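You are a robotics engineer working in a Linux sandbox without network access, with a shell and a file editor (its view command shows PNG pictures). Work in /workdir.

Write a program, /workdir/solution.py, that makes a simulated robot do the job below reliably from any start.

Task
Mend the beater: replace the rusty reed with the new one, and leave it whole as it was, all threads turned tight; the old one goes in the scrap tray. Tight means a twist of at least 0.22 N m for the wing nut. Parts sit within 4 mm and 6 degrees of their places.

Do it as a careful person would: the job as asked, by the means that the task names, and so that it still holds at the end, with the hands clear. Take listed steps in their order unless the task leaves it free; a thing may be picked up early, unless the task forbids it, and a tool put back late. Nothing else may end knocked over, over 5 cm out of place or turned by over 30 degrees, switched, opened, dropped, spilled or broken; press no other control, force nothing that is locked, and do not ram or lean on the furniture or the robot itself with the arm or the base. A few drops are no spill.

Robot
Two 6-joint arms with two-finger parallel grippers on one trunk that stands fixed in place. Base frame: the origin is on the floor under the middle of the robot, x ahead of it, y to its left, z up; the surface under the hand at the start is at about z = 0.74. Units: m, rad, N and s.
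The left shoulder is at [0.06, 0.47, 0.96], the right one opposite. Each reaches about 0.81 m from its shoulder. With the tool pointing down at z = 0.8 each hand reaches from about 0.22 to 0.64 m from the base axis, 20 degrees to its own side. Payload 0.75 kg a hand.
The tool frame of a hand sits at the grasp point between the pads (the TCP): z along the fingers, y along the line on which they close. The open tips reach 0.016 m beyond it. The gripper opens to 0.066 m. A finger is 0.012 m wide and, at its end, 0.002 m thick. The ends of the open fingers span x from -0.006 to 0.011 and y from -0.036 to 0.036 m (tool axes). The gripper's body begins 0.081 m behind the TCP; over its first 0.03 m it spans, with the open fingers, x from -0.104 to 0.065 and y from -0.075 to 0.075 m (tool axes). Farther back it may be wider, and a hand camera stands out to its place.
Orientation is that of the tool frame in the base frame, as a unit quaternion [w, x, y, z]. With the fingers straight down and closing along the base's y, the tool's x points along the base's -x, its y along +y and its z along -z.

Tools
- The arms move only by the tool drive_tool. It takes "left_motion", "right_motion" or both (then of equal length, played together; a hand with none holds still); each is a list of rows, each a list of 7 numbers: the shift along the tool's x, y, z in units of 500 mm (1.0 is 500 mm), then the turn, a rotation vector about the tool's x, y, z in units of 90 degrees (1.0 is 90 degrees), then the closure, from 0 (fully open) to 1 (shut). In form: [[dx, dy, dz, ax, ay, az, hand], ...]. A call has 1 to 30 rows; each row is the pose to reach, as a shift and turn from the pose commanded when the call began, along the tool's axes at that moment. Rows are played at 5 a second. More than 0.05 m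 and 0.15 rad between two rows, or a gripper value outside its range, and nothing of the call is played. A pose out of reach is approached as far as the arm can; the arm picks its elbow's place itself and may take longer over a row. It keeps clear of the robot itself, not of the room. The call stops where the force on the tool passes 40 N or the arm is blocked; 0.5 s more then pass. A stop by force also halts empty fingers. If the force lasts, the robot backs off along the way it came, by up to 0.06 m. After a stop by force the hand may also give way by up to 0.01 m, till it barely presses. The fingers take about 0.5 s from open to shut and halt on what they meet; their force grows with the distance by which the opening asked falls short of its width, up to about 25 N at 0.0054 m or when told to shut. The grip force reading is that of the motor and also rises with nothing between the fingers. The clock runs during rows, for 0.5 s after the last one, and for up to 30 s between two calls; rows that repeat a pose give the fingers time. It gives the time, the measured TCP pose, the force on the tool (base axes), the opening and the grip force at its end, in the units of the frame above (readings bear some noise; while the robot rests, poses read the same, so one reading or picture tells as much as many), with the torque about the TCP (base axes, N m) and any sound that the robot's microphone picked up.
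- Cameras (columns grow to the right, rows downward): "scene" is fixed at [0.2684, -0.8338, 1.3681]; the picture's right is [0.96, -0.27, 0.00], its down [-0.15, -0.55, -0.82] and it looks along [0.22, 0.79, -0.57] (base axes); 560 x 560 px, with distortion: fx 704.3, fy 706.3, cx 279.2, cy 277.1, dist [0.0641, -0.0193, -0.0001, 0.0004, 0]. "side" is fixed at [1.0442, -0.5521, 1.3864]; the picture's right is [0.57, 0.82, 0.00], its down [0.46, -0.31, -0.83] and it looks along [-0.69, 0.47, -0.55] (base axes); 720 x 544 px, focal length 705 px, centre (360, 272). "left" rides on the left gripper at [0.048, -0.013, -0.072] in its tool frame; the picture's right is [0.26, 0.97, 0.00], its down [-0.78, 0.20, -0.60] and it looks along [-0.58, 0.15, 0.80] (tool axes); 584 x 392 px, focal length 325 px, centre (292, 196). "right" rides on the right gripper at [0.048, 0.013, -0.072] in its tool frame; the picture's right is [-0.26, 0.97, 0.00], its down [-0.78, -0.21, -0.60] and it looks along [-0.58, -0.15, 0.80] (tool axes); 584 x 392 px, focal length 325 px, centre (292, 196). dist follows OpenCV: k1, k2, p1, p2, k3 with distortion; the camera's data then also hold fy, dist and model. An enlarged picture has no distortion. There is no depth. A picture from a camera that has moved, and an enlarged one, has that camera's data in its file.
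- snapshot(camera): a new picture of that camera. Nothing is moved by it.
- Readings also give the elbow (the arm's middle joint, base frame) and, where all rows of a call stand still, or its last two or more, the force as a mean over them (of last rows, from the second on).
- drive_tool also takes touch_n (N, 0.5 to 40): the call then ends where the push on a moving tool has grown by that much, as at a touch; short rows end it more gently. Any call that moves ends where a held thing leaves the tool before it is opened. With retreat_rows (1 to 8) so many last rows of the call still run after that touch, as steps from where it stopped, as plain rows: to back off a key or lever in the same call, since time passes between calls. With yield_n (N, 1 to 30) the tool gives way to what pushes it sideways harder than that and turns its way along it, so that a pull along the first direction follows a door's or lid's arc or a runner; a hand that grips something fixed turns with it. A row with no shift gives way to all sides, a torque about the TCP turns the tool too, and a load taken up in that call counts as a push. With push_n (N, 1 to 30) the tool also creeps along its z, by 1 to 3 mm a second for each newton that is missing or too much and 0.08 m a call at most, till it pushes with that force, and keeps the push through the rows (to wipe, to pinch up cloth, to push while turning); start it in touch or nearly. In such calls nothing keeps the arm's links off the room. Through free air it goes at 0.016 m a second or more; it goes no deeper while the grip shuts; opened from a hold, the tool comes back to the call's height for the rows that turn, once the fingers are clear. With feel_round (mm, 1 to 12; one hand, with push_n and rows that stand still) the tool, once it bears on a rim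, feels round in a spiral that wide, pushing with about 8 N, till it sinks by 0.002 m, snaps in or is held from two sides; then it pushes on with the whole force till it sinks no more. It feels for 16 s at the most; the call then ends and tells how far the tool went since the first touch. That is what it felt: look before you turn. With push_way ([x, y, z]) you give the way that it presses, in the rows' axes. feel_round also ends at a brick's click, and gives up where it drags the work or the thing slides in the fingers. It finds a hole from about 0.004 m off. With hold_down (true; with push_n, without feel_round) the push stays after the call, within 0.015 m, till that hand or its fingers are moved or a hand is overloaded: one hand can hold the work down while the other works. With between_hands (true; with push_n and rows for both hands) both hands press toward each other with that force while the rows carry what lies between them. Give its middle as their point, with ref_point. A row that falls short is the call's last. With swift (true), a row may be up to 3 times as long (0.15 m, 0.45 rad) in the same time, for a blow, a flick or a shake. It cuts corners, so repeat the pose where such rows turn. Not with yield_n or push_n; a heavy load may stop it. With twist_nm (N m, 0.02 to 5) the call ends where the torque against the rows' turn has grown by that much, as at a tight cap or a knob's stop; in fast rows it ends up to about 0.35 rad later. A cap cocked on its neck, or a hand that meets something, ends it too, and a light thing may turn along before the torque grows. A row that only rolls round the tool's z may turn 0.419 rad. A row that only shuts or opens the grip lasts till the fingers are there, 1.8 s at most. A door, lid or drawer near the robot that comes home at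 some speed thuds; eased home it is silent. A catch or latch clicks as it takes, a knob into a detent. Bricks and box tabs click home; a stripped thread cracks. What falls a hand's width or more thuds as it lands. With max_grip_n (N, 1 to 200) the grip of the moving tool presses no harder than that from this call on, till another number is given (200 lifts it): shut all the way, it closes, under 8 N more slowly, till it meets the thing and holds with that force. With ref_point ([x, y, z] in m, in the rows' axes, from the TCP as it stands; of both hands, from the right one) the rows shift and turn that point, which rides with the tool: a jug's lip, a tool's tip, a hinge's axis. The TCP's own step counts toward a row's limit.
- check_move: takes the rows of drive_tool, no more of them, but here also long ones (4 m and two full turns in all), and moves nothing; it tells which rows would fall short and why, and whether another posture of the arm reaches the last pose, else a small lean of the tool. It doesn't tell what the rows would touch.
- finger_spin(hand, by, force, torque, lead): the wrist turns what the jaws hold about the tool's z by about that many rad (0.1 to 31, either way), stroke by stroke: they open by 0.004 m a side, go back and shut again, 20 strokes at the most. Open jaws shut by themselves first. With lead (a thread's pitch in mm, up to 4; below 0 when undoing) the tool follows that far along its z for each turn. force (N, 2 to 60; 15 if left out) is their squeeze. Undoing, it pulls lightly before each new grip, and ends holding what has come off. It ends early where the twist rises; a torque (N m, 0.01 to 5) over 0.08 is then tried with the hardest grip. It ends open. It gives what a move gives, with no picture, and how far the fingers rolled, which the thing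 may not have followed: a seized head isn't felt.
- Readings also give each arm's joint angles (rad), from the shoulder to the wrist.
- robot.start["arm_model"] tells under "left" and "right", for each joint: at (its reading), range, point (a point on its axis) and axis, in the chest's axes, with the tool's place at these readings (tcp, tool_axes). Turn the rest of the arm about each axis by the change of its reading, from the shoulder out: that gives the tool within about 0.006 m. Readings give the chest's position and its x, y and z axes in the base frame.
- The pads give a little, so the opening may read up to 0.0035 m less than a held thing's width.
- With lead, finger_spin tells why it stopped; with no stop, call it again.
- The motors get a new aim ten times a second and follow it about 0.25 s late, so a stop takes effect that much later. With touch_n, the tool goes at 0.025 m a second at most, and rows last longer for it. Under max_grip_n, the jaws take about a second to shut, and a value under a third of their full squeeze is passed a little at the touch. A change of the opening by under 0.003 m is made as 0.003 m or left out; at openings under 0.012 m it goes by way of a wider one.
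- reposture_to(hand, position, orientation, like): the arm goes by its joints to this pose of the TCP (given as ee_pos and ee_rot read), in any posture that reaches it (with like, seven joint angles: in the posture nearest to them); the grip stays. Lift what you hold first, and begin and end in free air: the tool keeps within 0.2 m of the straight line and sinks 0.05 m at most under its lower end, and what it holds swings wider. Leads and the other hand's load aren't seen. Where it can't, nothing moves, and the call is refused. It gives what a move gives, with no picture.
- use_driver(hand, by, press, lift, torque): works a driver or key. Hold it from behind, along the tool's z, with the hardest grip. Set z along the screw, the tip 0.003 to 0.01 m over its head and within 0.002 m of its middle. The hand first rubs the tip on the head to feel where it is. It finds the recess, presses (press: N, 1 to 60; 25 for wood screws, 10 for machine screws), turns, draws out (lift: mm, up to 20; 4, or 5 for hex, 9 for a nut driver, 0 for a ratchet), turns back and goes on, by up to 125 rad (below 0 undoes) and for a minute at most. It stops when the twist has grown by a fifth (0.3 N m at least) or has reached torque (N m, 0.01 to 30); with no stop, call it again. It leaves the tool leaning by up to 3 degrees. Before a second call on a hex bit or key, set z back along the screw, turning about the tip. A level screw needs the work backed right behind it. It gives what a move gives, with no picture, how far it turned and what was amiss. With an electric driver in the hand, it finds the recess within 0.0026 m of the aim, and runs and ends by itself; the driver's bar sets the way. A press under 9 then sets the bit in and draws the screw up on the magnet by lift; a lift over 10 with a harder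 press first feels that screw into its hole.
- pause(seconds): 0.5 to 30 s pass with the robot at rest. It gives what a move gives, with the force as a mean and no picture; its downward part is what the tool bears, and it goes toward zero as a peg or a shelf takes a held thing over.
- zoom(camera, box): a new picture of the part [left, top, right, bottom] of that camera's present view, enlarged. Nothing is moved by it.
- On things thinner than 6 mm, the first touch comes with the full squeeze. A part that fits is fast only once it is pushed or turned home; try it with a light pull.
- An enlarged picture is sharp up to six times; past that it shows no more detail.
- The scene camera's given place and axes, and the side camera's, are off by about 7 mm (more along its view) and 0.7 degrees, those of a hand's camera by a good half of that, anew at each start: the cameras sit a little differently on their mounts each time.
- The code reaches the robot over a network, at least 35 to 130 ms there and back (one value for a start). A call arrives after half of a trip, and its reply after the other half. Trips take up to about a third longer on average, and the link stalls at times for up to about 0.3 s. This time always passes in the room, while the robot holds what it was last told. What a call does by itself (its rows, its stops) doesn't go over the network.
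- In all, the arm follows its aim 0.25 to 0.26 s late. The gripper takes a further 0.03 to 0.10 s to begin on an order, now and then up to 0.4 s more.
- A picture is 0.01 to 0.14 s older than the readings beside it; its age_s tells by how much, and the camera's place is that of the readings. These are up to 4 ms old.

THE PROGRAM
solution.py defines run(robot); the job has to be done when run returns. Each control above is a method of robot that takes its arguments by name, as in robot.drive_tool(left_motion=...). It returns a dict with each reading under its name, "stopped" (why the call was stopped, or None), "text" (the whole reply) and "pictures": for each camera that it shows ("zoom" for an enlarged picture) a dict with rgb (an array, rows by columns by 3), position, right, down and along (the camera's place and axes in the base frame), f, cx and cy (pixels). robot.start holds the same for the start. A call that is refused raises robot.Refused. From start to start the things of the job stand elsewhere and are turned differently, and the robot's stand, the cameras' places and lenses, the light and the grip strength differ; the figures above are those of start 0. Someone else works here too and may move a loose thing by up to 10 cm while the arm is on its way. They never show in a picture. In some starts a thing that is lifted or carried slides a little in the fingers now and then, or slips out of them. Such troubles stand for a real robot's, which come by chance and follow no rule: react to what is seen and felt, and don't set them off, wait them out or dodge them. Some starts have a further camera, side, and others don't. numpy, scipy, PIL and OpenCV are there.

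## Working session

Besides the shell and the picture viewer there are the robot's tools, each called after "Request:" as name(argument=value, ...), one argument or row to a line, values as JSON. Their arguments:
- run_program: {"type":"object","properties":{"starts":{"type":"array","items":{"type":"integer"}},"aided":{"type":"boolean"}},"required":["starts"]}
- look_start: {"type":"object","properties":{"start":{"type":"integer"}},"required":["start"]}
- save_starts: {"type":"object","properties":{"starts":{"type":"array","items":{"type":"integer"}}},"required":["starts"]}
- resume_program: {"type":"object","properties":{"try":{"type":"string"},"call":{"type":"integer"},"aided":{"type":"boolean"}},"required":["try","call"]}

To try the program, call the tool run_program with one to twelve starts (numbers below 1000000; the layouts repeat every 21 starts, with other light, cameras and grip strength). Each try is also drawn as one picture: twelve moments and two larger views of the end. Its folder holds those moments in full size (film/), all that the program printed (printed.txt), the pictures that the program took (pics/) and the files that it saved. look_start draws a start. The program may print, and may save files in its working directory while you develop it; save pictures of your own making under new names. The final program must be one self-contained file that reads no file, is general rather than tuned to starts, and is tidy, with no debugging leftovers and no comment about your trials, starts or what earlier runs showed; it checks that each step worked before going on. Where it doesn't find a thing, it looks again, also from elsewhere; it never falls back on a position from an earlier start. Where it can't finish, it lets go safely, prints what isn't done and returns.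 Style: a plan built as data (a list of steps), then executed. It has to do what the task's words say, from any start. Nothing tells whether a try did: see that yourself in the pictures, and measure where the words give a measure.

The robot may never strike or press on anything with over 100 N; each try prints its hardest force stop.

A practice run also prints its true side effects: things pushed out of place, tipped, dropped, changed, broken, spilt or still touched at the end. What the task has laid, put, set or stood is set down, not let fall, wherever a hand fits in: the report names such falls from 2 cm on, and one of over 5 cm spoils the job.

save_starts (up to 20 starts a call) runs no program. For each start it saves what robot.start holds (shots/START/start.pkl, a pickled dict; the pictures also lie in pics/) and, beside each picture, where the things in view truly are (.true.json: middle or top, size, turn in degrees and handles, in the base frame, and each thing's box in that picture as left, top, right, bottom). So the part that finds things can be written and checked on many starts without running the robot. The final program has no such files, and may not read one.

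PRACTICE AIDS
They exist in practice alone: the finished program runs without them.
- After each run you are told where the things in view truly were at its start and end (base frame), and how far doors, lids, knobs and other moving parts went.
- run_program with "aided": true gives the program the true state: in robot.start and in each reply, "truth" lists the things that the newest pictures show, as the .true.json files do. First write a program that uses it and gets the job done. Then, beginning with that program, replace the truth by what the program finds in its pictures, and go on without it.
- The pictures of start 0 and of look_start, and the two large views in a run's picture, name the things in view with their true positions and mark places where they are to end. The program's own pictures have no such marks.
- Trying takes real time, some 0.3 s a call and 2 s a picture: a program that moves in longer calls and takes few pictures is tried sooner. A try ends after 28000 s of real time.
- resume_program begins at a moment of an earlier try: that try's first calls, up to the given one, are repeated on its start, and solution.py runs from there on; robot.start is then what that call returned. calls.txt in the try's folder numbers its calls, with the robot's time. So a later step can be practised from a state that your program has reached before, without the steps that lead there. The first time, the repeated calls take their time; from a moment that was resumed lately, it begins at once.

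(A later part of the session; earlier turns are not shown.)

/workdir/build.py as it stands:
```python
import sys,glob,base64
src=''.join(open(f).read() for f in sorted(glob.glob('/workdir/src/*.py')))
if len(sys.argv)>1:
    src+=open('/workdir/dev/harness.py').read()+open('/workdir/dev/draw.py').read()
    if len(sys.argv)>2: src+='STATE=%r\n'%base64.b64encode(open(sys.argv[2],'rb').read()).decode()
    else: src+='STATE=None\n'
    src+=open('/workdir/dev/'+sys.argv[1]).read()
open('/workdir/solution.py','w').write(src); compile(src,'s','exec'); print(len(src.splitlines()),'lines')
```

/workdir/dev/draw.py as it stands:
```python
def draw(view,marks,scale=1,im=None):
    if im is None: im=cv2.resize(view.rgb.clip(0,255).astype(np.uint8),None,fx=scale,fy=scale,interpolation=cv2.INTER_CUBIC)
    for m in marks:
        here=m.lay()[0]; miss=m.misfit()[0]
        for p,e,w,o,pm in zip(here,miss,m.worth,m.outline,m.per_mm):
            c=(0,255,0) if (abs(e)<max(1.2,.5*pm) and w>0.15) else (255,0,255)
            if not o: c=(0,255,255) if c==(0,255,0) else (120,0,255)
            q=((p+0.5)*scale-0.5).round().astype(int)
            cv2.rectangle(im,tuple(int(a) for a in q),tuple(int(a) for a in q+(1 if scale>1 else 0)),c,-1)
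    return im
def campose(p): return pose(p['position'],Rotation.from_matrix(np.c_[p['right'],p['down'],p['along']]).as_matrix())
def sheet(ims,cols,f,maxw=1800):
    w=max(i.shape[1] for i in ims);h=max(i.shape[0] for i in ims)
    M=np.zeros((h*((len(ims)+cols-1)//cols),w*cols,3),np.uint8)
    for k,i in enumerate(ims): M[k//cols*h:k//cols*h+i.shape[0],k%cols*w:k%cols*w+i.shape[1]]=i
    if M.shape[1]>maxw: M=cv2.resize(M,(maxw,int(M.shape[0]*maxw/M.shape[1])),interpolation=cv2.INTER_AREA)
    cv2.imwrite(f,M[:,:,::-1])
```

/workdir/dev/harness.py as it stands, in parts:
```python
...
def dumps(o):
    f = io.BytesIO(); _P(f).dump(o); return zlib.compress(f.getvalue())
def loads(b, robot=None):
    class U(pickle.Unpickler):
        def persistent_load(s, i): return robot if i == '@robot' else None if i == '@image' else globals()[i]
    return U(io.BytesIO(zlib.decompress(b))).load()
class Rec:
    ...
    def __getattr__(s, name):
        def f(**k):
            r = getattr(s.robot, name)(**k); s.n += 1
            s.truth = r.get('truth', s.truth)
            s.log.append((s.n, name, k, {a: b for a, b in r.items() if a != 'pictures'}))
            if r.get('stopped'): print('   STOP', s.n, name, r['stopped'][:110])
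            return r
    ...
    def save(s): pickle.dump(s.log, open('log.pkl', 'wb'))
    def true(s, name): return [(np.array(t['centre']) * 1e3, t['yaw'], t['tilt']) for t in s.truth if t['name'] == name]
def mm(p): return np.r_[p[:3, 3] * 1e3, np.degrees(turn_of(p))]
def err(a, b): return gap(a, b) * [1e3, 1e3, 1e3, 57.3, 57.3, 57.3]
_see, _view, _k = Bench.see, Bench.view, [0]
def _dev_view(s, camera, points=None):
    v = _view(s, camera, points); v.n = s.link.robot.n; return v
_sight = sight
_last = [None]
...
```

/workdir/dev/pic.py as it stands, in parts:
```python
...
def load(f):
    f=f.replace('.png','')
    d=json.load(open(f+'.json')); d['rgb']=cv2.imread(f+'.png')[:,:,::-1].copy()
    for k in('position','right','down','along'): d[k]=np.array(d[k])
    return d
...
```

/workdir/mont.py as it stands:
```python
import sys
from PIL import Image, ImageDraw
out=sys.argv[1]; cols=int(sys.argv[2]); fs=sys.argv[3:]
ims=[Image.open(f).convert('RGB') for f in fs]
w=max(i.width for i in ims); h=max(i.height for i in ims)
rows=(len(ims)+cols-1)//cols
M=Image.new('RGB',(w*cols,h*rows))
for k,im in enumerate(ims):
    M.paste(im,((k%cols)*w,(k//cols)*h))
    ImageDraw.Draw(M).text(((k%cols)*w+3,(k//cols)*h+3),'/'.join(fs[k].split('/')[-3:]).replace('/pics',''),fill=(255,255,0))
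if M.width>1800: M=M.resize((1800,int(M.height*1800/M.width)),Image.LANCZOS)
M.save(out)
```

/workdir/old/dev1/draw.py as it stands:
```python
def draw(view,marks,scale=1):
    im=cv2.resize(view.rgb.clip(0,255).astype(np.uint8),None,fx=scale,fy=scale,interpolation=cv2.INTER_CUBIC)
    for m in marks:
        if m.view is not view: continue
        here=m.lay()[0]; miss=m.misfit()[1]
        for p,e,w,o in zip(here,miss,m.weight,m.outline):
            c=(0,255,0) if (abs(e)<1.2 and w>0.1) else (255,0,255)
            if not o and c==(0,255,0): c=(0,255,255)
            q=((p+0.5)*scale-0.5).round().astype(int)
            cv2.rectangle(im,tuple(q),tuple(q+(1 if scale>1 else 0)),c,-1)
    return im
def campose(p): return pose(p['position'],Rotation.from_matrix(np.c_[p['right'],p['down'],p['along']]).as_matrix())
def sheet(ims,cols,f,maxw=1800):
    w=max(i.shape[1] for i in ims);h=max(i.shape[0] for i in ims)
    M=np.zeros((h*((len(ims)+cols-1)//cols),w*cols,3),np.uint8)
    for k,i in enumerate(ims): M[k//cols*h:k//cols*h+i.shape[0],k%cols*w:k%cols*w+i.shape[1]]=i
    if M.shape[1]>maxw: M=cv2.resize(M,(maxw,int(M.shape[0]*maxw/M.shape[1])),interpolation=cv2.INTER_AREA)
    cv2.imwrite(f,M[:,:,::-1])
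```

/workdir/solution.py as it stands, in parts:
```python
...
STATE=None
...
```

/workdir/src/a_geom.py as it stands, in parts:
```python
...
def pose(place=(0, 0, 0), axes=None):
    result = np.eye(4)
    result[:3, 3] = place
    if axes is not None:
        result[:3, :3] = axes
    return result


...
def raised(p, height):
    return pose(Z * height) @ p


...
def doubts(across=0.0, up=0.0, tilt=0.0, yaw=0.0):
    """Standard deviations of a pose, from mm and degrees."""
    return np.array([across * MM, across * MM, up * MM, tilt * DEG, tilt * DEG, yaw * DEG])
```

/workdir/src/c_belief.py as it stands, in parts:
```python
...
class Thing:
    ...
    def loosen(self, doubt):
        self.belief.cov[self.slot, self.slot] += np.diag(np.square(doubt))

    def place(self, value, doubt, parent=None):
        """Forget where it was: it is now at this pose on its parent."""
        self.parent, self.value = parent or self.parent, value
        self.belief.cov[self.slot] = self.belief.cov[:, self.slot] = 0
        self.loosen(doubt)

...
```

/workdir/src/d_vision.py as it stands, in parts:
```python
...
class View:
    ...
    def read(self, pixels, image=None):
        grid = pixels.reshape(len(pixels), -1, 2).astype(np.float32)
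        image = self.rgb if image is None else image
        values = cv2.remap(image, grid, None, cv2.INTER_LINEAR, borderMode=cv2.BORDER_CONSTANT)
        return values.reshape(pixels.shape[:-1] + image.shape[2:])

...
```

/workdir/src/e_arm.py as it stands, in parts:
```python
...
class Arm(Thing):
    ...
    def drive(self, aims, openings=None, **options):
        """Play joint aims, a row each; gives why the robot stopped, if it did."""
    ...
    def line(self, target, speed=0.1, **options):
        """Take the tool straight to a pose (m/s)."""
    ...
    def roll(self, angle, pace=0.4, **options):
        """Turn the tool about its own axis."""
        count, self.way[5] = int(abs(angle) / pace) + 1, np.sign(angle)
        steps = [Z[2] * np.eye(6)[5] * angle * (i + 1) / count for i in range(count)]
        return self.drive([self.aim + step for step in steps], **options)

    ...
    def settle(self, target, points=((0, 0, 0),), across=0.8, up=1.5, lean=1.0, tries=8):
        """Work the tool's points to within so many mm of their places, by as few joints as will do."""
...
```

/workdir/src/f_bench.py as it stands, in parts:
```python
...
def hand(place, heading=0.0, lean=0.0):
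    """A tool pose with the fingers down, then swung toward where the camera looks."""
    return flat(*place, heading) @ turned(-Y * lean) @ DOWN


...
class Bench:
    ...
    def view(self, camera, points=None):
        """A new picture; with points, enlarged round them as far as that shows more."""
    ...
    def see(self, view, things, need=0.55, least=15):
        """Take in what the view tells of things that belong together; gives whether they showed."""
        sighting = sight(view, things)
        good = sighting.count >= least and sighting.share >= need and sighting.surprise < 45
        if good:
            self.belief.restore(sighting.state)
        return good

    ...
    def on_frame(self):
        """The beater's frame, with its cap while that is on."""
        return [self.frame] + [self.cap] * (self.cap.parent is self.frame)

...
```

```bash
cd /workdir; cut -c1-330 runs/006_start18/printed.txt | head -50; cut -c1-250 runs/006_start18/sees.txt
```

```text
True [415.    -4.9  739.56   0.     0.    -0.57]
left [0.34 0.09 1.03] 0.62
  landed [-0.76 -0.85 -0.28  0.38  0.53 -0.17]
left [0.43 0.11 1.01] 0.52
  landed [ 1.89 -0.63 -1.09 -0.16 -0.25  0.42]
left [0.4  0.12 1.  ] 0.66
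  landed [-0.09 -0.01  0.14  0.08 -0.11  0.18]
left [0.44 0.09 1.  ] 0.13
  landed [ 1.74  0.91 -0.95  0.11 -0.21 -0.22]
left errors [ -0.26  -1.53  -1.93  -1.22   3.13 -37.71  -0.01  -0.04  -0.03  -0.01  -0.02  -0.     0.     0.15  -0.2   -0.14  -0.17   0.  ] mount [ 48.98 -13.11 -70.91] frame [409.44   6.64 739.43   0.     0.    -0.17]
right [ 0.33 -0.1   1.03] 0.65
  landed [ 0.48 -0.13 -4.84 -0.55  0.52 -0.24]
right [ 0.43 -0.12  1.01] 0.58
  landed [ 1.65  0.81  2.61  0.06 -0.33  0.19]
right [ 0.4  -0.13  1.  ] 0.71
  landed [-0.03  0.25  1.03  0.18 -0.13 -0.02]
right [ 0.45 -0.1   1.  ] 0.19
  landed [-0.8  -1.73 -0.3  -0.25  0.   -0.1 ]
right errors [  2.65  14.62 -15.25  24.43  -6.42  75.84  -0.08  -0.28  -0.32  -1.75  -0.76  -0.55   0.    -1.02   0.01  -0.57  -0.85   0.  ] mount [ 46.43  15.25 -70.46] frame [409.59   2.16 738.07  -0.    -0.     0.3 ]
hover 36 t 72.3 [-0.09  0.63  1.52 -0.24  0.31  0.28] w 0.056 0.1 F [0.8, 1.0, 3.7] Tz -0.02 nuts [([410.0, 124.0, 885.0], -90.0, 0), ([410.0, -134.0, 885.0], -90.0, 0)] beater [([410.0, -5.0, 813.0], -90.0, 0)]
down 38 t 74.3 [ 0.56  1.37  1.17  0.24 -0.14 -0.06] w 0.056 0.0 F [1.2, 1.2, 3.8] Tz -0.02 nuts [([410.0, 124.0, 885.0], -90.0, 0), ([410.0, -134.0, 885.0], -90.0, 0)] beater [([410.0, -5.0, 813.0], -90.0, 0)]
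settle 0.9976192873509121 3
settled 41 t 77.3 [-0.56  0.15  0.29  0.2  -0.11  0.27] w 0.056 0.0 F [7.5, 6.3, -1.8] Tz -0.02 nuts [([410.0, 124.0, 885.0], -90.0, 0), ([410.0, -134.0, 885.0], -90.0, 0)] beater [([410.0, -5.0, 813.0], -90.0, 0)]
settle 1.4322542302224486 8
settled 50 t 85.4 [-0.45  0.3  -1.34 -0.02 -0.43 -0.1 ] w 0.056 0.1 F [-3.8, -2.8, 1.6] Tz 0.0 nuts [([410.0, 124.0, 885.0], -90.0, 0), ([410.0, -134.0, 885.0], -90.0, 0)] beater [([410.0, -5.0, 813.0], -90.0, 0)]
[ 0.77  0.53  1.38 -0.03  1.24  0.69]
shut 51 t 86.8 [-0.22 -0.54 -2.72 -0.21 -0.36 -0.3 ] w 0.0374 32.9 F [1.9, 2.3, 4.9] Tz 0.02 nuts [([410.0, 123.0, 885.0], -90.0, 0), ([410.0, -135.0, 885.0], -90.0, 0)] beater [([410.0, -6.0, 813.0], -90.0, 0)]
  bit 53 t 87.9 [-0.2  -0.58 -2.62 -0.18 -0.26  1.12] w 0.0371 32.9 F [-6.0, -5.8, -0.1] Tz -0.19 nuts [([410.0, 123.0, 885.0], -90.0, 0), ([410.0, -135.0, 885.0], -89.0, 0)] beater [([410.0, -6.0, 813.0], -90.0, 0)]
  bit 54 t 88.9 [-0.25 -0.48 -2.63 -0.29 -0.    4.26] w 0.0371 32.6 F [-7.2, -6.5, 0.0] Tz -0.12 nuts [([410.0, 123.0, 885.0], -90.0, 0), ([410.0, -135.0, 885.0], -86.0, 0)] beater [([410.0, -6.0, 813.0], -90.0, 0)]
  bit 55 t 89.9 [-0.15 -0.5  -2.64 -0.36 -0.07  6.62] w 0.0371 32.4 F [-4.3, -3.2, 3.3] Tz -0.22 nuts [([410.0, 123.0, 885.0], -90.0, 0), ([410.0, -135.0, 885.0], -83.0, 0)] beater [([410.0, -6.0, 813.0], -90.0, 0)]
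  bit 56 t 90.9 [-0.06 -0.51 -2.65 -0.36 -0.07  9.71] w 0.0371 32.4 F [-4.1, -4.2, 2.9] Tz -0.22 nuts [([410.0, 123.0, 885.0], -90.0, 0), ([410.0, -135.0, 885.0], -80.0, 0)] beater [([410.0, -6.0, 813.0], -90.0, 0)]
turned 58 t 94.0 [ 0.03 -0.43 -2.77 -0.51 -0.33 -0.59] w 0.0371 32.2 F [-1.0, -0.8, 4.7] Tz -0.06 nuts [([410.0, 123.0, 885.0], -90.0, 0), ([410.0, -135.0, 886.0], 89.0, 0)] beater [([410.0, -6.0, 813.0], -90.0, 0)]
nut [   0.   -129.    135.      0.      0.      0.24] frame [409.4    1.91 737.58  -0.    -0.     0.32]
settle 0.864696075592864 7
shut 71 t 107.0 [ 0.02 -0.22  1.07  0.18 -0.24  0.03] w 0.0301 0.1 F [0.7, 3.5, -1.1] Tz 0.04 nuts [([431.0, 123.0, 889.0], -90.0, 8), ([432.0, -135.0, 889.0], 89.0, 8)] beater [([421.0, -6.0, 818.0], -90.0, 8)]
turned 74 t 110.1 [ 1.49  0.11  2.34  0.4  -0.69 -0.44] w 0.0301 0.1 F [-1.2, 0.1, -2.9] Tz 0.03 nuts [([437.0, 124.0, 890.0], -89.0, 10), ([440.0, -134.0, 890.0], 90.0, 10)] beater [([426.0, -5.0, 819.0], -89.0, 10)]
nut [   0.   -129.    134.87    0.      0.      1.49] frame [410.88   1.29 737.54  -0.    -0.     0.99]
settle 1.0374524736221058 8
shut 88 t 124.2 [ 1.7   0.04  2.23  0.44 -1.13 -0.05] w 0.039 29.3 F [4.3, 5.2, 0.3] Tz 0.02 nuts [([408.0, 122.0, 885.0], -88.0, 0), ([415.0, -136.0, 886.0], 92.0, 0)] beater [([412.0, -7.0, 813.0], -88.0, 0)]
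turned 90 t 127.2 [ 2.56 -0.51  3.39  0.39 -1.38 -0.67] w 0.039 28.9 F [4.5, 4.0, -0.3] Tz -0.07 nuts [([408.0, 122.0, 885.0], -88.0, 0), ([417.0, -136.0, 886.0], -89.0, 0)] beater [([413.0, -7.0, 813.0], -88.0, 0)]
nut [   0.   -129.    136.66    0.      0.      1.46] frame [411.86   1.05 737.49  -0.    -0.     1.34]
settle 1.5209196514887942 8
shut 103 t 140.9 [-0.79 -0.47  1.11  1.01 -0.86 -0.2 ] w 0.039 30.0 F [4.3, 4.0, -0.2] Tz 0.05 nuts [([409.0, 122.0, 885.0], -88.0, 0), ([417.0, -136.0, 886.0], -89.0, 0)] beater [([413.0, -7.0, 813.0], -88.0, 0)]
turned 105 t 143.9 [ 1.03 -0.51  2.08  1.29 -1.19 -1.15] w 0.039 29.4 F [4.1, 3.5, 0.3] Tz -0.03 nuts [([406.0, 122.0, 886.0], -88.0, 1), ([415.0, -136.0, 887.0], 90.0, 1)] beater [([412.0, -7.0, 814.0], -88.0, 1)]
nut [   0.   -129.    135.53    0.      0.     -0.99] frame [412.72   1.03 737.51  -0.    -0.     1.77]
settle 0.8668978618294292 4
shut 114 t 153.8 [ 0.06 -0.41  0.58 -0.2  -0.51 -0.22] w 0.039 29.6 F [-7.0, -5.5, 1.1] Tz 0.02 nuts [([409.0, 121.0, 885.0], -88.0, 0), ([418.0, -136.0, 887.0], 90.0, 0)] beater [([413.0, -7.0, 813.0], -88.0, 0)]
turned 116 t 156.8 [ 0.73 -0.4   1.22 -0.41 -0.61 -1.05] w 0.039 29.4 F [-2.5, -2.4, 3.0] Tz -0.03 nuts [([410.0, 122.0, 885.0], -88.0, 0), ([419.0, -136.0, 887.0], -91.0, 0)] beater [([414.0, -7.0, 814.0], -88.0, 0)]
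nut [   0.   -129.    136.02    0.      0.     -2.22] frame [412.97   0.61 737.53  -0.    -0.     2.  ]
settle 0.8167995030895214 6
see0006_001 left  finger+finger ok=True n=134 share=1.00 surprise=1.1 moved=[ 0.94  0.45  1.69  0.07 -0.14 -0.03] prior=[2.22 2.23 2.22 0.25 0.25 0.25] 0.2s
see0006_002 left  beater+cap ok=False n=87 share=0.25 surprise=5.5 moved=[ 26.64 -20.97  23.55  -2.35  -1.61   1.15] prior=[22.12 16.56 12.45  1.48  1.42  3.52] 0.2s
see0008_003 left  beater+cap ok=True n=171 share=0.62 surprise=2.6 moved=[-8.35 10.72 -0.12  0.67 -0.47 -1.58] prior=[15.94 13.96 10.43  1.49  1.43  3.5 ] 0.2s
see0010_004 left  beater+cap ok=True n=226 share=0.95 surprise=2.6 moved=[ 2.17  0.85  0.01 -0.38  0.11 -0.02] prior=[2.53 2.36 2.06 0.68 0.44 0.27] 0.2s
see0013_005 left  beater+cap ok=True n=113 share=0.70 surprise=2.3 moved=[-1.35 -0.09 -1.11  0.04  0.36 -0.04] prior=[1.73 1.74 1.17 0.35 0.31 0.13] 0.1s
see0017_006 left  beater+cap ok=False n=213 share=0.54 surprise=0.8 moved=[-0.35 -0.5  -0.24 -0.1   0.05 -0.12] prior=[1.72 1.62 1.38 0.32 0.27 0.16] 0.0s
see0019_007 right finger+finger ok=True n=138 share=1.00 surprise=2.7 moved=[-1.38 -1.97  1.87 -0.17 -0.13  0.11] prior=[2.23 2.23 2.22 0.25 0.25 0.25] 0.2s
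see0019_008 right beater+cap ok=True n=109 share=0.94 surprise=11.4 moved=[ -6.8  -14.    -5.25  -1.37  -1.15   4.31] prior=[21.31 14.94 12.43  1.48  1.42  3.5 ] 0.2s
see0021_009 right beater+cap ok=True n=151 share=0.96 surprise=3.4 moved=[-3.44  1.19  0.54 -0.06  0.09  0.16] prior=[2.25 1.97 2.9  0.28 0.3  0.21] 0.2s
see0023_010 right beater+cap ok=True n=228 share=0.99 surprise=3.5 moved=[-3.39  0.75  0.95  0.01  0.4   0.25] prior=[2.3  2.25 1.69 0.37 0.37 0.17] 0.2s
see0026_011 right beater+cap ok=True n=95 share=0.99 surprise=1.4 moved=[-1.07  0.22  0.57  0.04  0.07  0.06] prior=[1.6  1.65 1.13 0.25 0.26 0.12] 0.1s
see0030_012 right beater+cap ok=True n=215 share=0.92 surprise=2.5 moved=[-1.77  0.38 -0.55 -0.03  0.3  -0.05] prior=[1.61 1.54 1.27 0.23 0.24 0.13] 0.0s
see0032_013 scene beater+cap ok=True n=517 share=0.89 surprise=1.4 moved=[ 0.61  0.41 -0.66  0.06 -0.09  0.09] prior=[0.72 0.57 0.94 0.11 0.16 0.11] 0.1s
see0035_014 right beater+cap ok=True n=133 share=0.97 surprise=0.6 moved=[-0.38  0.27 -0.24  0.01  0.06  0.05] prior=[1.31 1.26 1.   0.19 0.19 0.13] 0.2s
see0037_015 right beater+cap ok=True n=135 share=0.97 surprise=0.9 moved=[-0.41 -0.29 -0.56 -0.08  0.04  0.05] prior=[0.78 0.74 0.74 0.13 0.14 0.12] 0.0s
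see0037_016 right right nut ok=True n=69 share=0.97 surprise=1.5 moved=[ 0.03 -0.05 -0.24 -0.   -0.01  0.19] prior=[0.15 0.11 0.33 0.07 0.1  3.  ] 0.0s
see0042_017 right beater+cap ok=True n=140 share=0.99 surprise=1.0 moved=[ 0.15  0.41  0.08  0.03 -0.04  0.03] prior=[0.66 0.63 0.59 0.11 0.12 0.11] 0.0s
see0042_018 right right nut ok=True n=75 share=0.96 surprise=2.4 moved=[ 0.04 -0.03 -0.26 -0.01 -0.01  0.08] prior=[0.14 0.09 0.25 0.06 0.09 0.27] 0.0s
see0063_019 right beater+cap ok=False n=146 share=0.21 surprise=6.1 moved=[-0.67 -2.16 -0.18 -0.21  0.1   0.12] prior=[1.14 1.13 0.88 0.16 0.16 0.24] 0.2s
see0063_020 right right nut ok=False n=77 share=0.32 surprise=1.3 moved=[-0.05  0.93  0.01  0.11 -0.01 -1.31] prior=[0.97 0.85 1.21 0.16 0.16 5.01] 0.1s
see0079_021 right beater+cap ok=True n=132 share=0.87 surprise=15.4 moved=[ 3.28 -1.85  0.61 -0.14 -0.29  0.65] prior=[1.3  1.28 0.92 0.16 0.17 0.31] 0.2s
see0079_022 right right nut ok=True n=75 share=0.99 surprise=0.6 moved=[ 0.14 -0.07 -0.37  0.01  0.04  1.28] prior=[0.21 0.11 1.46 0.07 0.12 7.08] 0.1s
see0094_023 right beater+cap ok=True n=137 share=0.63 surprise=7.3 moved=[ 2.68 -0.58  0.34 -0.04 -0.28  0.27] prior=[1.19 1.14 0.86 0.16 0.16 0.29] 0.2s
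see0094_024 right right nut ok=True n=83 share=0.87 surprise=4.7 moved=[ 0.27 -0.02  1.47 -0.01  0.06  0.14] prior=[0.26 0.11 1.09 0.08 0.12 5.01] 0.0s
see0109_025 right beater+cap ok=True n=136 share=0.88 surprise=7.2 moved=[ 1.53 -0.7   0.36 -0.12 -0.15  0.43] prior=[1.18 1.13 0.85 0.15 0.16 0.29] 0.2s
see0109_026 right right nut ok=True n=73 share=0.95 surprise=2.9 moved=[ 0.23 -0.14 -1.48  0.01  0.04 -2.32] prior=[0.22 0.12 1.08 0.08 0.11 5.02] 0.0s
see0120_027 right beater+cap ok=True n=132 share=0.92 surprise=2.8 moved=[ 0.2  -1.3  -0.07 -0.13  0.    0.24] prior=[1.18 1.13 0.84 0.15 0.16 0.29] 0.2s
see0120_028 right right nut ok=True n=84 share=0.98 surprise=0.7 moved=[ 0.07 -0.08  0.39  0.01  0.   -1.16] prior=[0.19 0.13 1.07 0.07 0.11 5.01] 0.0s
see0133_029 right beater+cap ok=True n=135 share=0.96 surprise=2.2 moved=[-0.35 -0.58  0.18 -0.03  0.07  0.26] prior=[1.18 1.13 0.83 0.15 0.16 0.29] 0.2s
see0133_030 right right nut ok=True n=84 share=0.99 surprise=0.7 moved=[ 0.01 -0.07  0.09  0.01 -0.02 -0.52] prior=[0.18 0.11 1.06 0.07 0.11 5.01] 0.0s
```

View /workdir/runs/006_start18/film.png

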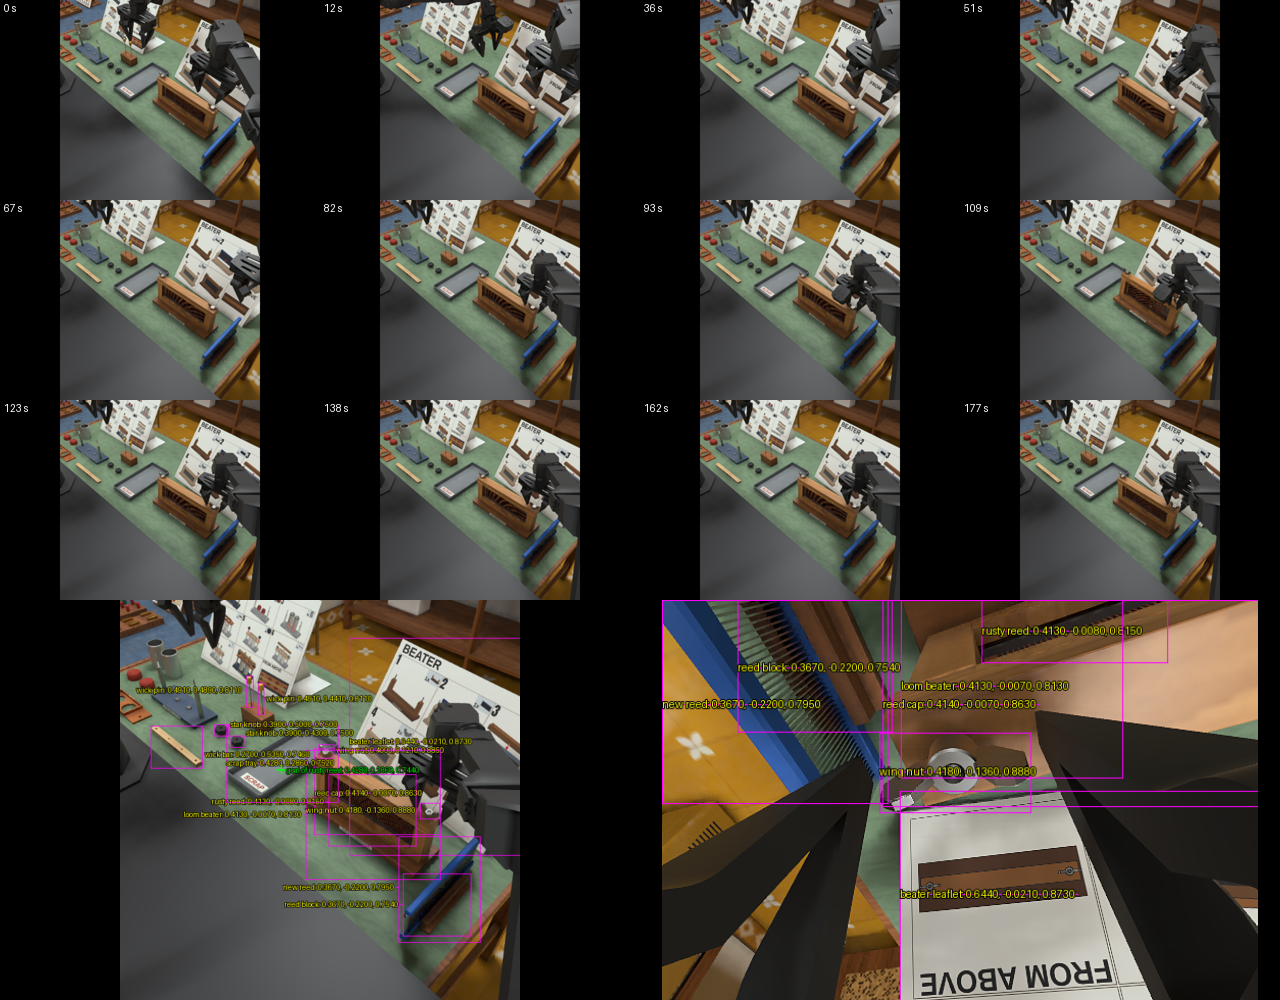

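```bash
cd /workdir/runs/006_start18; ls pics | grep png | tr '\n' ' '; python ../../mont.py /tmp/m.png 3 see0042_017.jpg pics/052_right.png pics/059_right.png see0063_019.jpg pics/072_right.png pics/075_right.png see0006_002.jpg see0008_003.jpg see0017_006.jpg; python - <<'E'
import pickle
L=pickle.load(open('log.pkl','rb'))
for n,name,k,r in L[48:80]:
    if 'right_ee_pos' in r:
        t={x['name']:x for x in r['truth']}['loom beater']
        print(n,name,len(k.get('right_motion',[])),r['clock'],r['right_ee_pos'],r['right_width'],r['right_force'],r['right_joint angles'],t['centre'],t['tilt'])
E
```

```text
000_left.png 000_right.png 000_scene.png 000_side.png 005_scene.png 006_left.png 008_left.png 011_left.png 015_left.png 020_left.png 023_right.png 025_right.png 028_right.png 032_right.png 037_right.png 040_zoom.png 043_right.png 046_right.png 051_right.png 063_right.png 072_right.png 077_right.png 087_right.png 091_right.png 095_right.png 113_right.png 130_right.png 142_right.png 157_right.png 49 drive_tool 2 84.4 [0.4107, -0.1345, 0.8927] 0.056 [-2.8, -2.4, 1.0] [0.775, 0.525, 0.0, 1.375, -0.028, 1.243, 0.693] [0.41, -0.005, 0.813] 0
50 drive_tool 2 85.4 [0.4107, -0.1345, 0.8926] 0.056 [-3.8, -2.8, 1.6] [0.775, 0.525, 0.0, 1.375, -0.028, 1.243, 0.693] [0.41, -0.005, 0.813] 0
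51 drive_tool 3 86.8 [0.4109, -0.1353, 0.8913] 0.0374 [1.9, 2.3, 4.9] [0.773, 0.529, 0.0, 1.377, -0.03, 1.243, 0.696] [0.41, -0.006, 0.813] 0
53 drive_tool 2 87.9 [0.4109, -0.1354, 0.8914] 0.0371 [-6.0, -5.8, -0.1] [0.773, 0.529, 0.0, 1.375, -0.028, 1.244, 0.67] [0.41, -0.006, 0.813] 0
54 drive_tool 2 88.9 [0.4109, -0.1353, 0.8914] 0.0371 [-7.2, -6.5, 0.0] [0.773, 0.532, 0.0, 1.37, -0.026, 1.251, 0.614] [0.41, -0.006, 0.813] 0
55 drive_tool 2 89.9 [0.411, -0.1353, 0.8914] 0.0371 [-4.3, -3.2, 3.3] [0.773, 0.532, 0.0, 1.37, -0.028, 1.251, 0.574] [0.41, -0.006, 0.813] 0
56 drive_tool 2 90.9 [0.4111, -0.1353, 0.8914] 0.0371 [-4.1, -4.2, 2.9] [0.773, 0.532, 0.0, 1.37, -0.028, 1.251, 0.52] [0.41, -0.006, 0.813] 0
57 drive_tool 8 93.2 [0.4112, -0.1352, 0.8915] 0.0371 [1.6, 0.7, 6.2] [0.775, 0.532, 0.0, 1.37, -0.033, 1.25, -2.433] [0.41, -0.006, 0.813] 0
58 drive_tool 1 94.0 [0.4112, -0.1353, 0.8915] 0.0371 [-1.0, -0.8, 4.7] [0.775, 0.532, 0.0, 1.37, -0.033, 1.25, -2.438] [0.41, -0.006, 0.813] 0
60 drive_tool 2 95.3 [0.4116, -0.1358, 0.8912] 0.0518 [0.1, -1.3, 3.6] [0.773, 0.532, 0.0, 1.37, -0.033, 1.25, -2.447] [0.41, -0.006, 0.813] 0
61 drive_tool 8 97.5 [0.4079, -0.1314, 0.8908] 0.0522 [-1.6, 0.3, 2.0] [0.784, 0.532, 0.0, 1.372, -0.03, 1.248, 0.679] [0.419, -0.006, 0.817] 7
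62 drive_tool 1 98.2 [0.4077, -0.1313, 0.8908] 0.0518 [-0.9, 0.2, 2.4] [0.784, 0.532, 0.0, 1.372, -0.03, 1.248, 0.684] [0.419, -0.006, 0.817] 7
64 drive_tool 2 99.7 [0.4081, -0.1316, 0.8938] 0.0522 [6.1, 8.0, -1.1] [0.784, 0.525, 0.0, 1.372, -0.031, 1.248, 0.686] [0.419, -0.006, 0.817] 7
65 drive_tool 2 100.7 [0.4109, -0.1364, 0.8941] 0.0522 [-0.2, 1.2, -2.2] [0.771, 0.525, 0.0, 1.372, -0.03, 1.255, 0.688] [0.421, -0.006, 0.818] 8
66 drive_tool 2 101.6 [0.4121, -0.1353, 0.8944] 0.0522 [4.2, 4.9, -1.7] [0.771, 0.524, 0.0, 1.372, -0.028, 1.246, 0.698] [0.422, -0.006, 0.818] 9
67 drive_tool 2 102.7 [0.4106, -0.1335, 0.8945] 0.0522 [1.5, 3.5, -2.0] [0.771, 0.524, 0.0, 1.372, -0.017, 1.244, 0.682] [0.421, -0.006, 0.818] 8
68 drive_tool 2 103.6 [0.4094, -0.1357, 0.8947] 0.0522 [-3.0, -1.4, -3.3] [0.771, 0.524, 0.0, 1.372, -0.021, 1.258, 0.682] [0.42, -0.006, 0.818] 7
69 drive_tool 2 104.6 [0.4119, -0.1348, 0.8951] 0.0522 [-0.1, 2.9, -2.4] [0.771, 0.524, 0.0, 1.372, -0.026, 1.246, 0.693] [0.422, -0.006, 0.818] 8
70 drive_tool 2 105.6 [0.4114, -0.1348, 0.8953] 0.0522 [4.2, 5.9, -1.1] [0.771, 0.522, 0.0, 1.372, -0.024, 1.248, 0.682] [0.421, -0.006, 0.818] 8
71 drive_tool 3 107.0 [0.4112, -0.1351, 0.8954] 0.0301 [0.7, 3.5, -1.1] [0.771, 0.522, 0.0, 1.372, -0.023, 1.25, 0.686] [0.421, -0.006, 0.818] 8
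73 drive_tool 8 109.3 [0.4129, -0.1351, 0.8966] 0.0301 [0.7, 2.2, -0.5] [0.77, 0.52, 0.0, 1.372, -0.026, 1.244, -2.445] [0.426, -0.005, 0.819] 11
74 drive_tool 1 110.1 [0.4126, -0.1348, 0.8967] 0.0301 [-1.2, 0.1, -2.9] [0.77, 0.52, 0.0, 1.372, -0.026, 1.244, -2.447] [0.426, -0.005, 0.819] 10
76 drive_tool 2 111.4 [0.4125, -0.1346, 0.8968] 0.0522 [4.0, 5.5, -0.7] [0.77, 0.518, 0.0, 1.372, -0.026, 1.244, -2.457] [0.425, -0.005, 0.819] 10
77 drive_tool 8 113.6 [0.4159, -0.1368, 0.8981] 0.0522 [5.2, 3.9, -1.1] [0.763, 0.518, 0.0, 1.368, -0.026, 1.244, 0.682] [0.411, -0.007, 0.813] 0
78 drive_tool 1 114.4 [0.4161, -0.137, 0.8981] 0.0522 [3.2, 3.4, -1.1] [0.763, 0.518, 0.0, 1.368, -0.026, 1.244, 0.686] [0.411, -0.007, 0.813] 0
80 drive_tool 2 115.8 [0.4177, -0.1398, 0.892] 0.0522 [-4.8, -4.8, 1.4] [0.756, 0.531, 0.0, 1.368, -0.028, 1.243, 0.654] [0.411, -0.007, 0.813] 0Traceback (most recent call last):
  File "/workdir/runs/006_start18/../../mont.py", line 4, in <module>
    ims=[Image.open(f).convert('RGB') for f in fs]
         ~~~~~~~~~~^^^
    fp = builtins.open(filename, "rb")
FileNotFoundError: [Errno 2] No such file or directory: 'pics/052_right.png'
```

View /tmp/m.png

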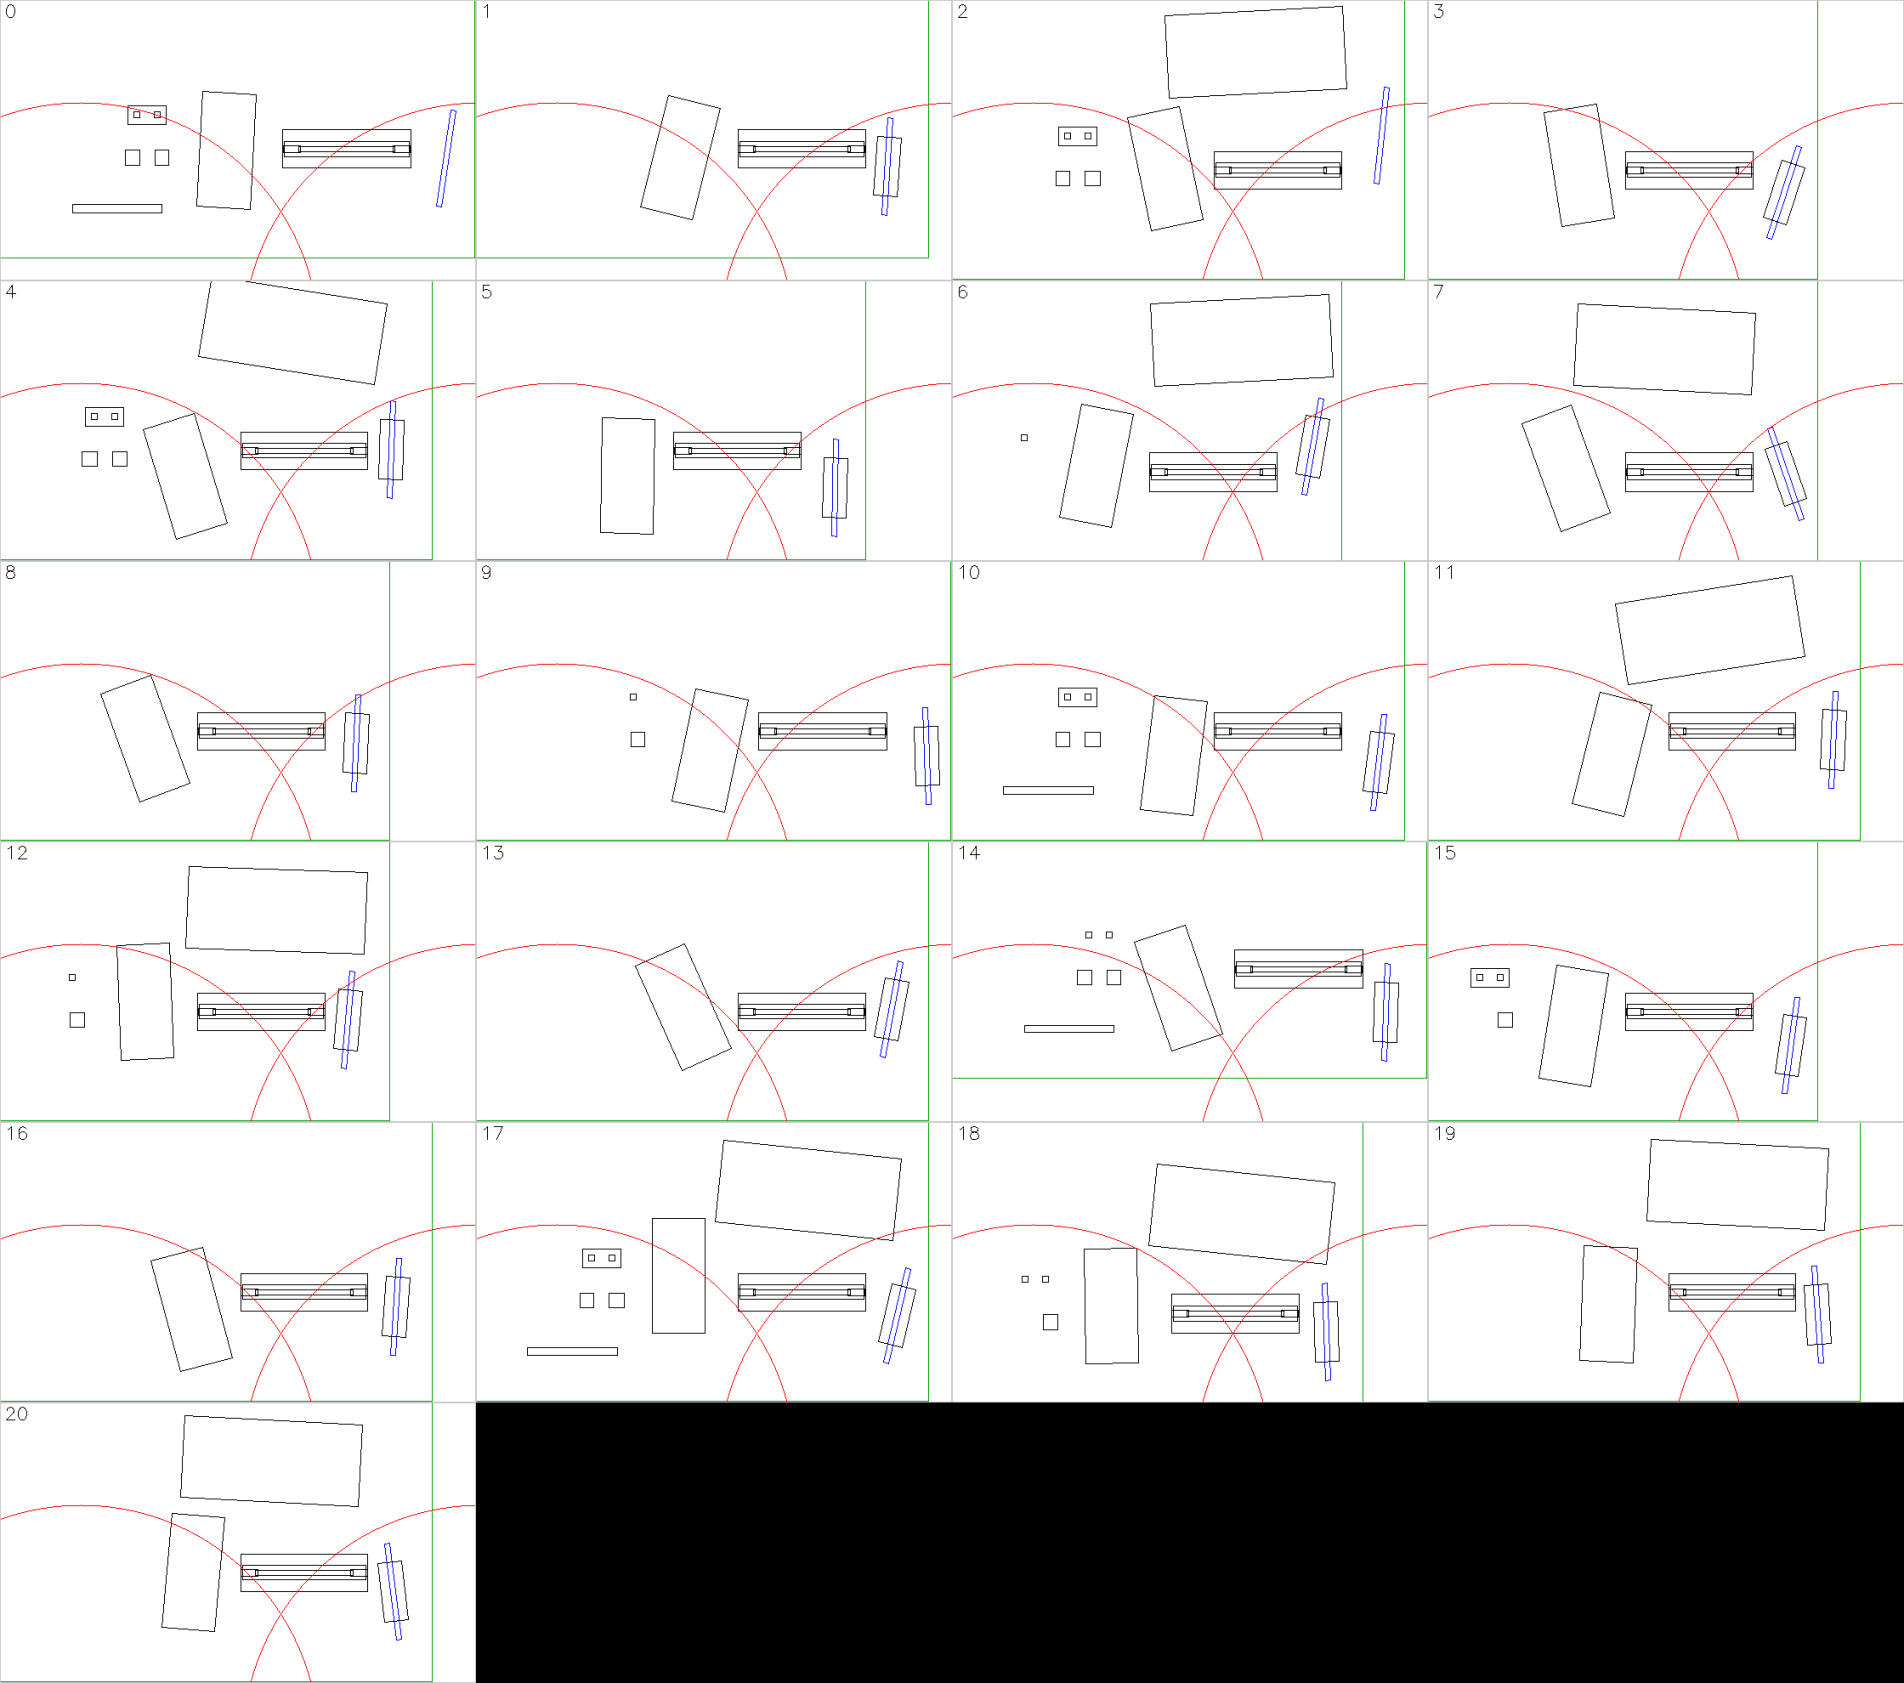

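```bash
cd /workdir; python - <<'E'
import re
s=open('dev/harness.py').read()
s=s.replace("r = getattr(s.robot, name)(**k); s.n += 1","t0 = time.time(); r = getattr(s.robot, name)(**k); s.n += 1; r['real'] = time.time() - t0")
s=s.replace("v = _view(s, camera, points); v.n = s.link.robot.n; return v","v = _view(s, camera, points); v.n = s.link.robot.n\n    cv2.imwrite(f'v{v.n:04d}.png', v.rgb[:, :, ::-1]); return v")
s+='''def restored(R):
    b = loads(base64.b64decode(STATE), R); b.link.reply = R.start
    for a in b.arms: a.read(R.start)
    return b
def show(b,arm,tag,target=None,names=('wing nut','loom beater')):
    r=b.link.reply; R=b.link.robot
    print(tag,R.n,'t',r['clock'],'' if target is None else err(target,arm.pose),'w',arm.width,'F',r[arm.name+'_force'],'Tz',r[arm.name+'_torque'][2],*[f'{p.astype(int).tolist()}{y:.0f}/{t}' for n in names for p,y,t in R.true(n)])
'''
open('dev/harness.py','w').write(s)
E
cat > dev/e4.py <<'E'
def run(robot):
    R=Rec(robot,134); b=restored(R); a=b.right; nut=b.nuts[1]
    try:
        grip=lambda h=0,ang=0:nut.pose@hand((0,0,0.0225+h),ang)
        def stroke(back=True):
            d=np.eye(6)[5]*np.pi; q=a.aim.copy()
            aims=[q]*3+[q-d*i/8 for i in range(1,9)]+[q-d]; op=[.030]*12
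            if back: aims+=[q-d]*2+[q-d*i/8 for i in range(7,-1,-1)]; op+=[.052]*10
            a.drive(aims,op); nut.value=raised(nut.value,.0005)
        def relook():
            nut.loosen(doubts(0,.1,0,4)); v=b.view(a.camera); b.frame.loosen(doubts(1,0,0,.3)); b.see(v,b.on_frame()); b.see(v,[nut]); print('nut',mm(nut.value),'frame',mm(b.frame.pose))
            n=R.n; print('settle',round(a.settle(grip(.001),across=1.2,up=1.5,lean=1.5,tries=4),2),R.n-n)
        nut.place(pose((0,-.129,.1375),nut.value[:3,:3]),doubts(0,.2,0,2))
        k=5
        while k<17:
            if k%3==2: relook()
            stroke(); k+=1; show(b,a,f'stroke {k}',grip())
        relook()
        open('state.pkl','wb').write(dumps(b)); print('saved',R.n)
        while k<27:
            stroke(False); k+=1; show(b,a,f'stroke {k}',grip(0,np.pi))
            q=a.aim.copy(); way=a.way.copy(); p=a.pose
            a.line(raised(p,.005),.02,free=False); show(b,a,'  lifted',p); b.view(a.camera)
            z=[t for t in R.true('wing nut') if t[0][1]<0][0][0][2]; zb=R.true('loom beater')[0][0][2]
            if zb<813.5 and z>=885+k/2+2: print('off'); break
            a.line(p,.02,free=False); show(b,a,'  lowered',p)
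            a.grip(.052,2); a.roll(np.pi); relook()
        open('state2.pkl','wb').write(dumps(b))
    except Exception: print(traceback.format_exc())
    finally:
        R.save(); print('real',[(n[1][:4],round(n[3]['real'],1)) for n in R.log][:30])
E
python build.py e4.py runs/006_start18/state2.pkl; tail -3 runs/006_start18/calls.txt
```

```text
924 lines
132 175.6 s drive_tool
133 175.7 s snapshot
134 176.9 s drive_tool
```

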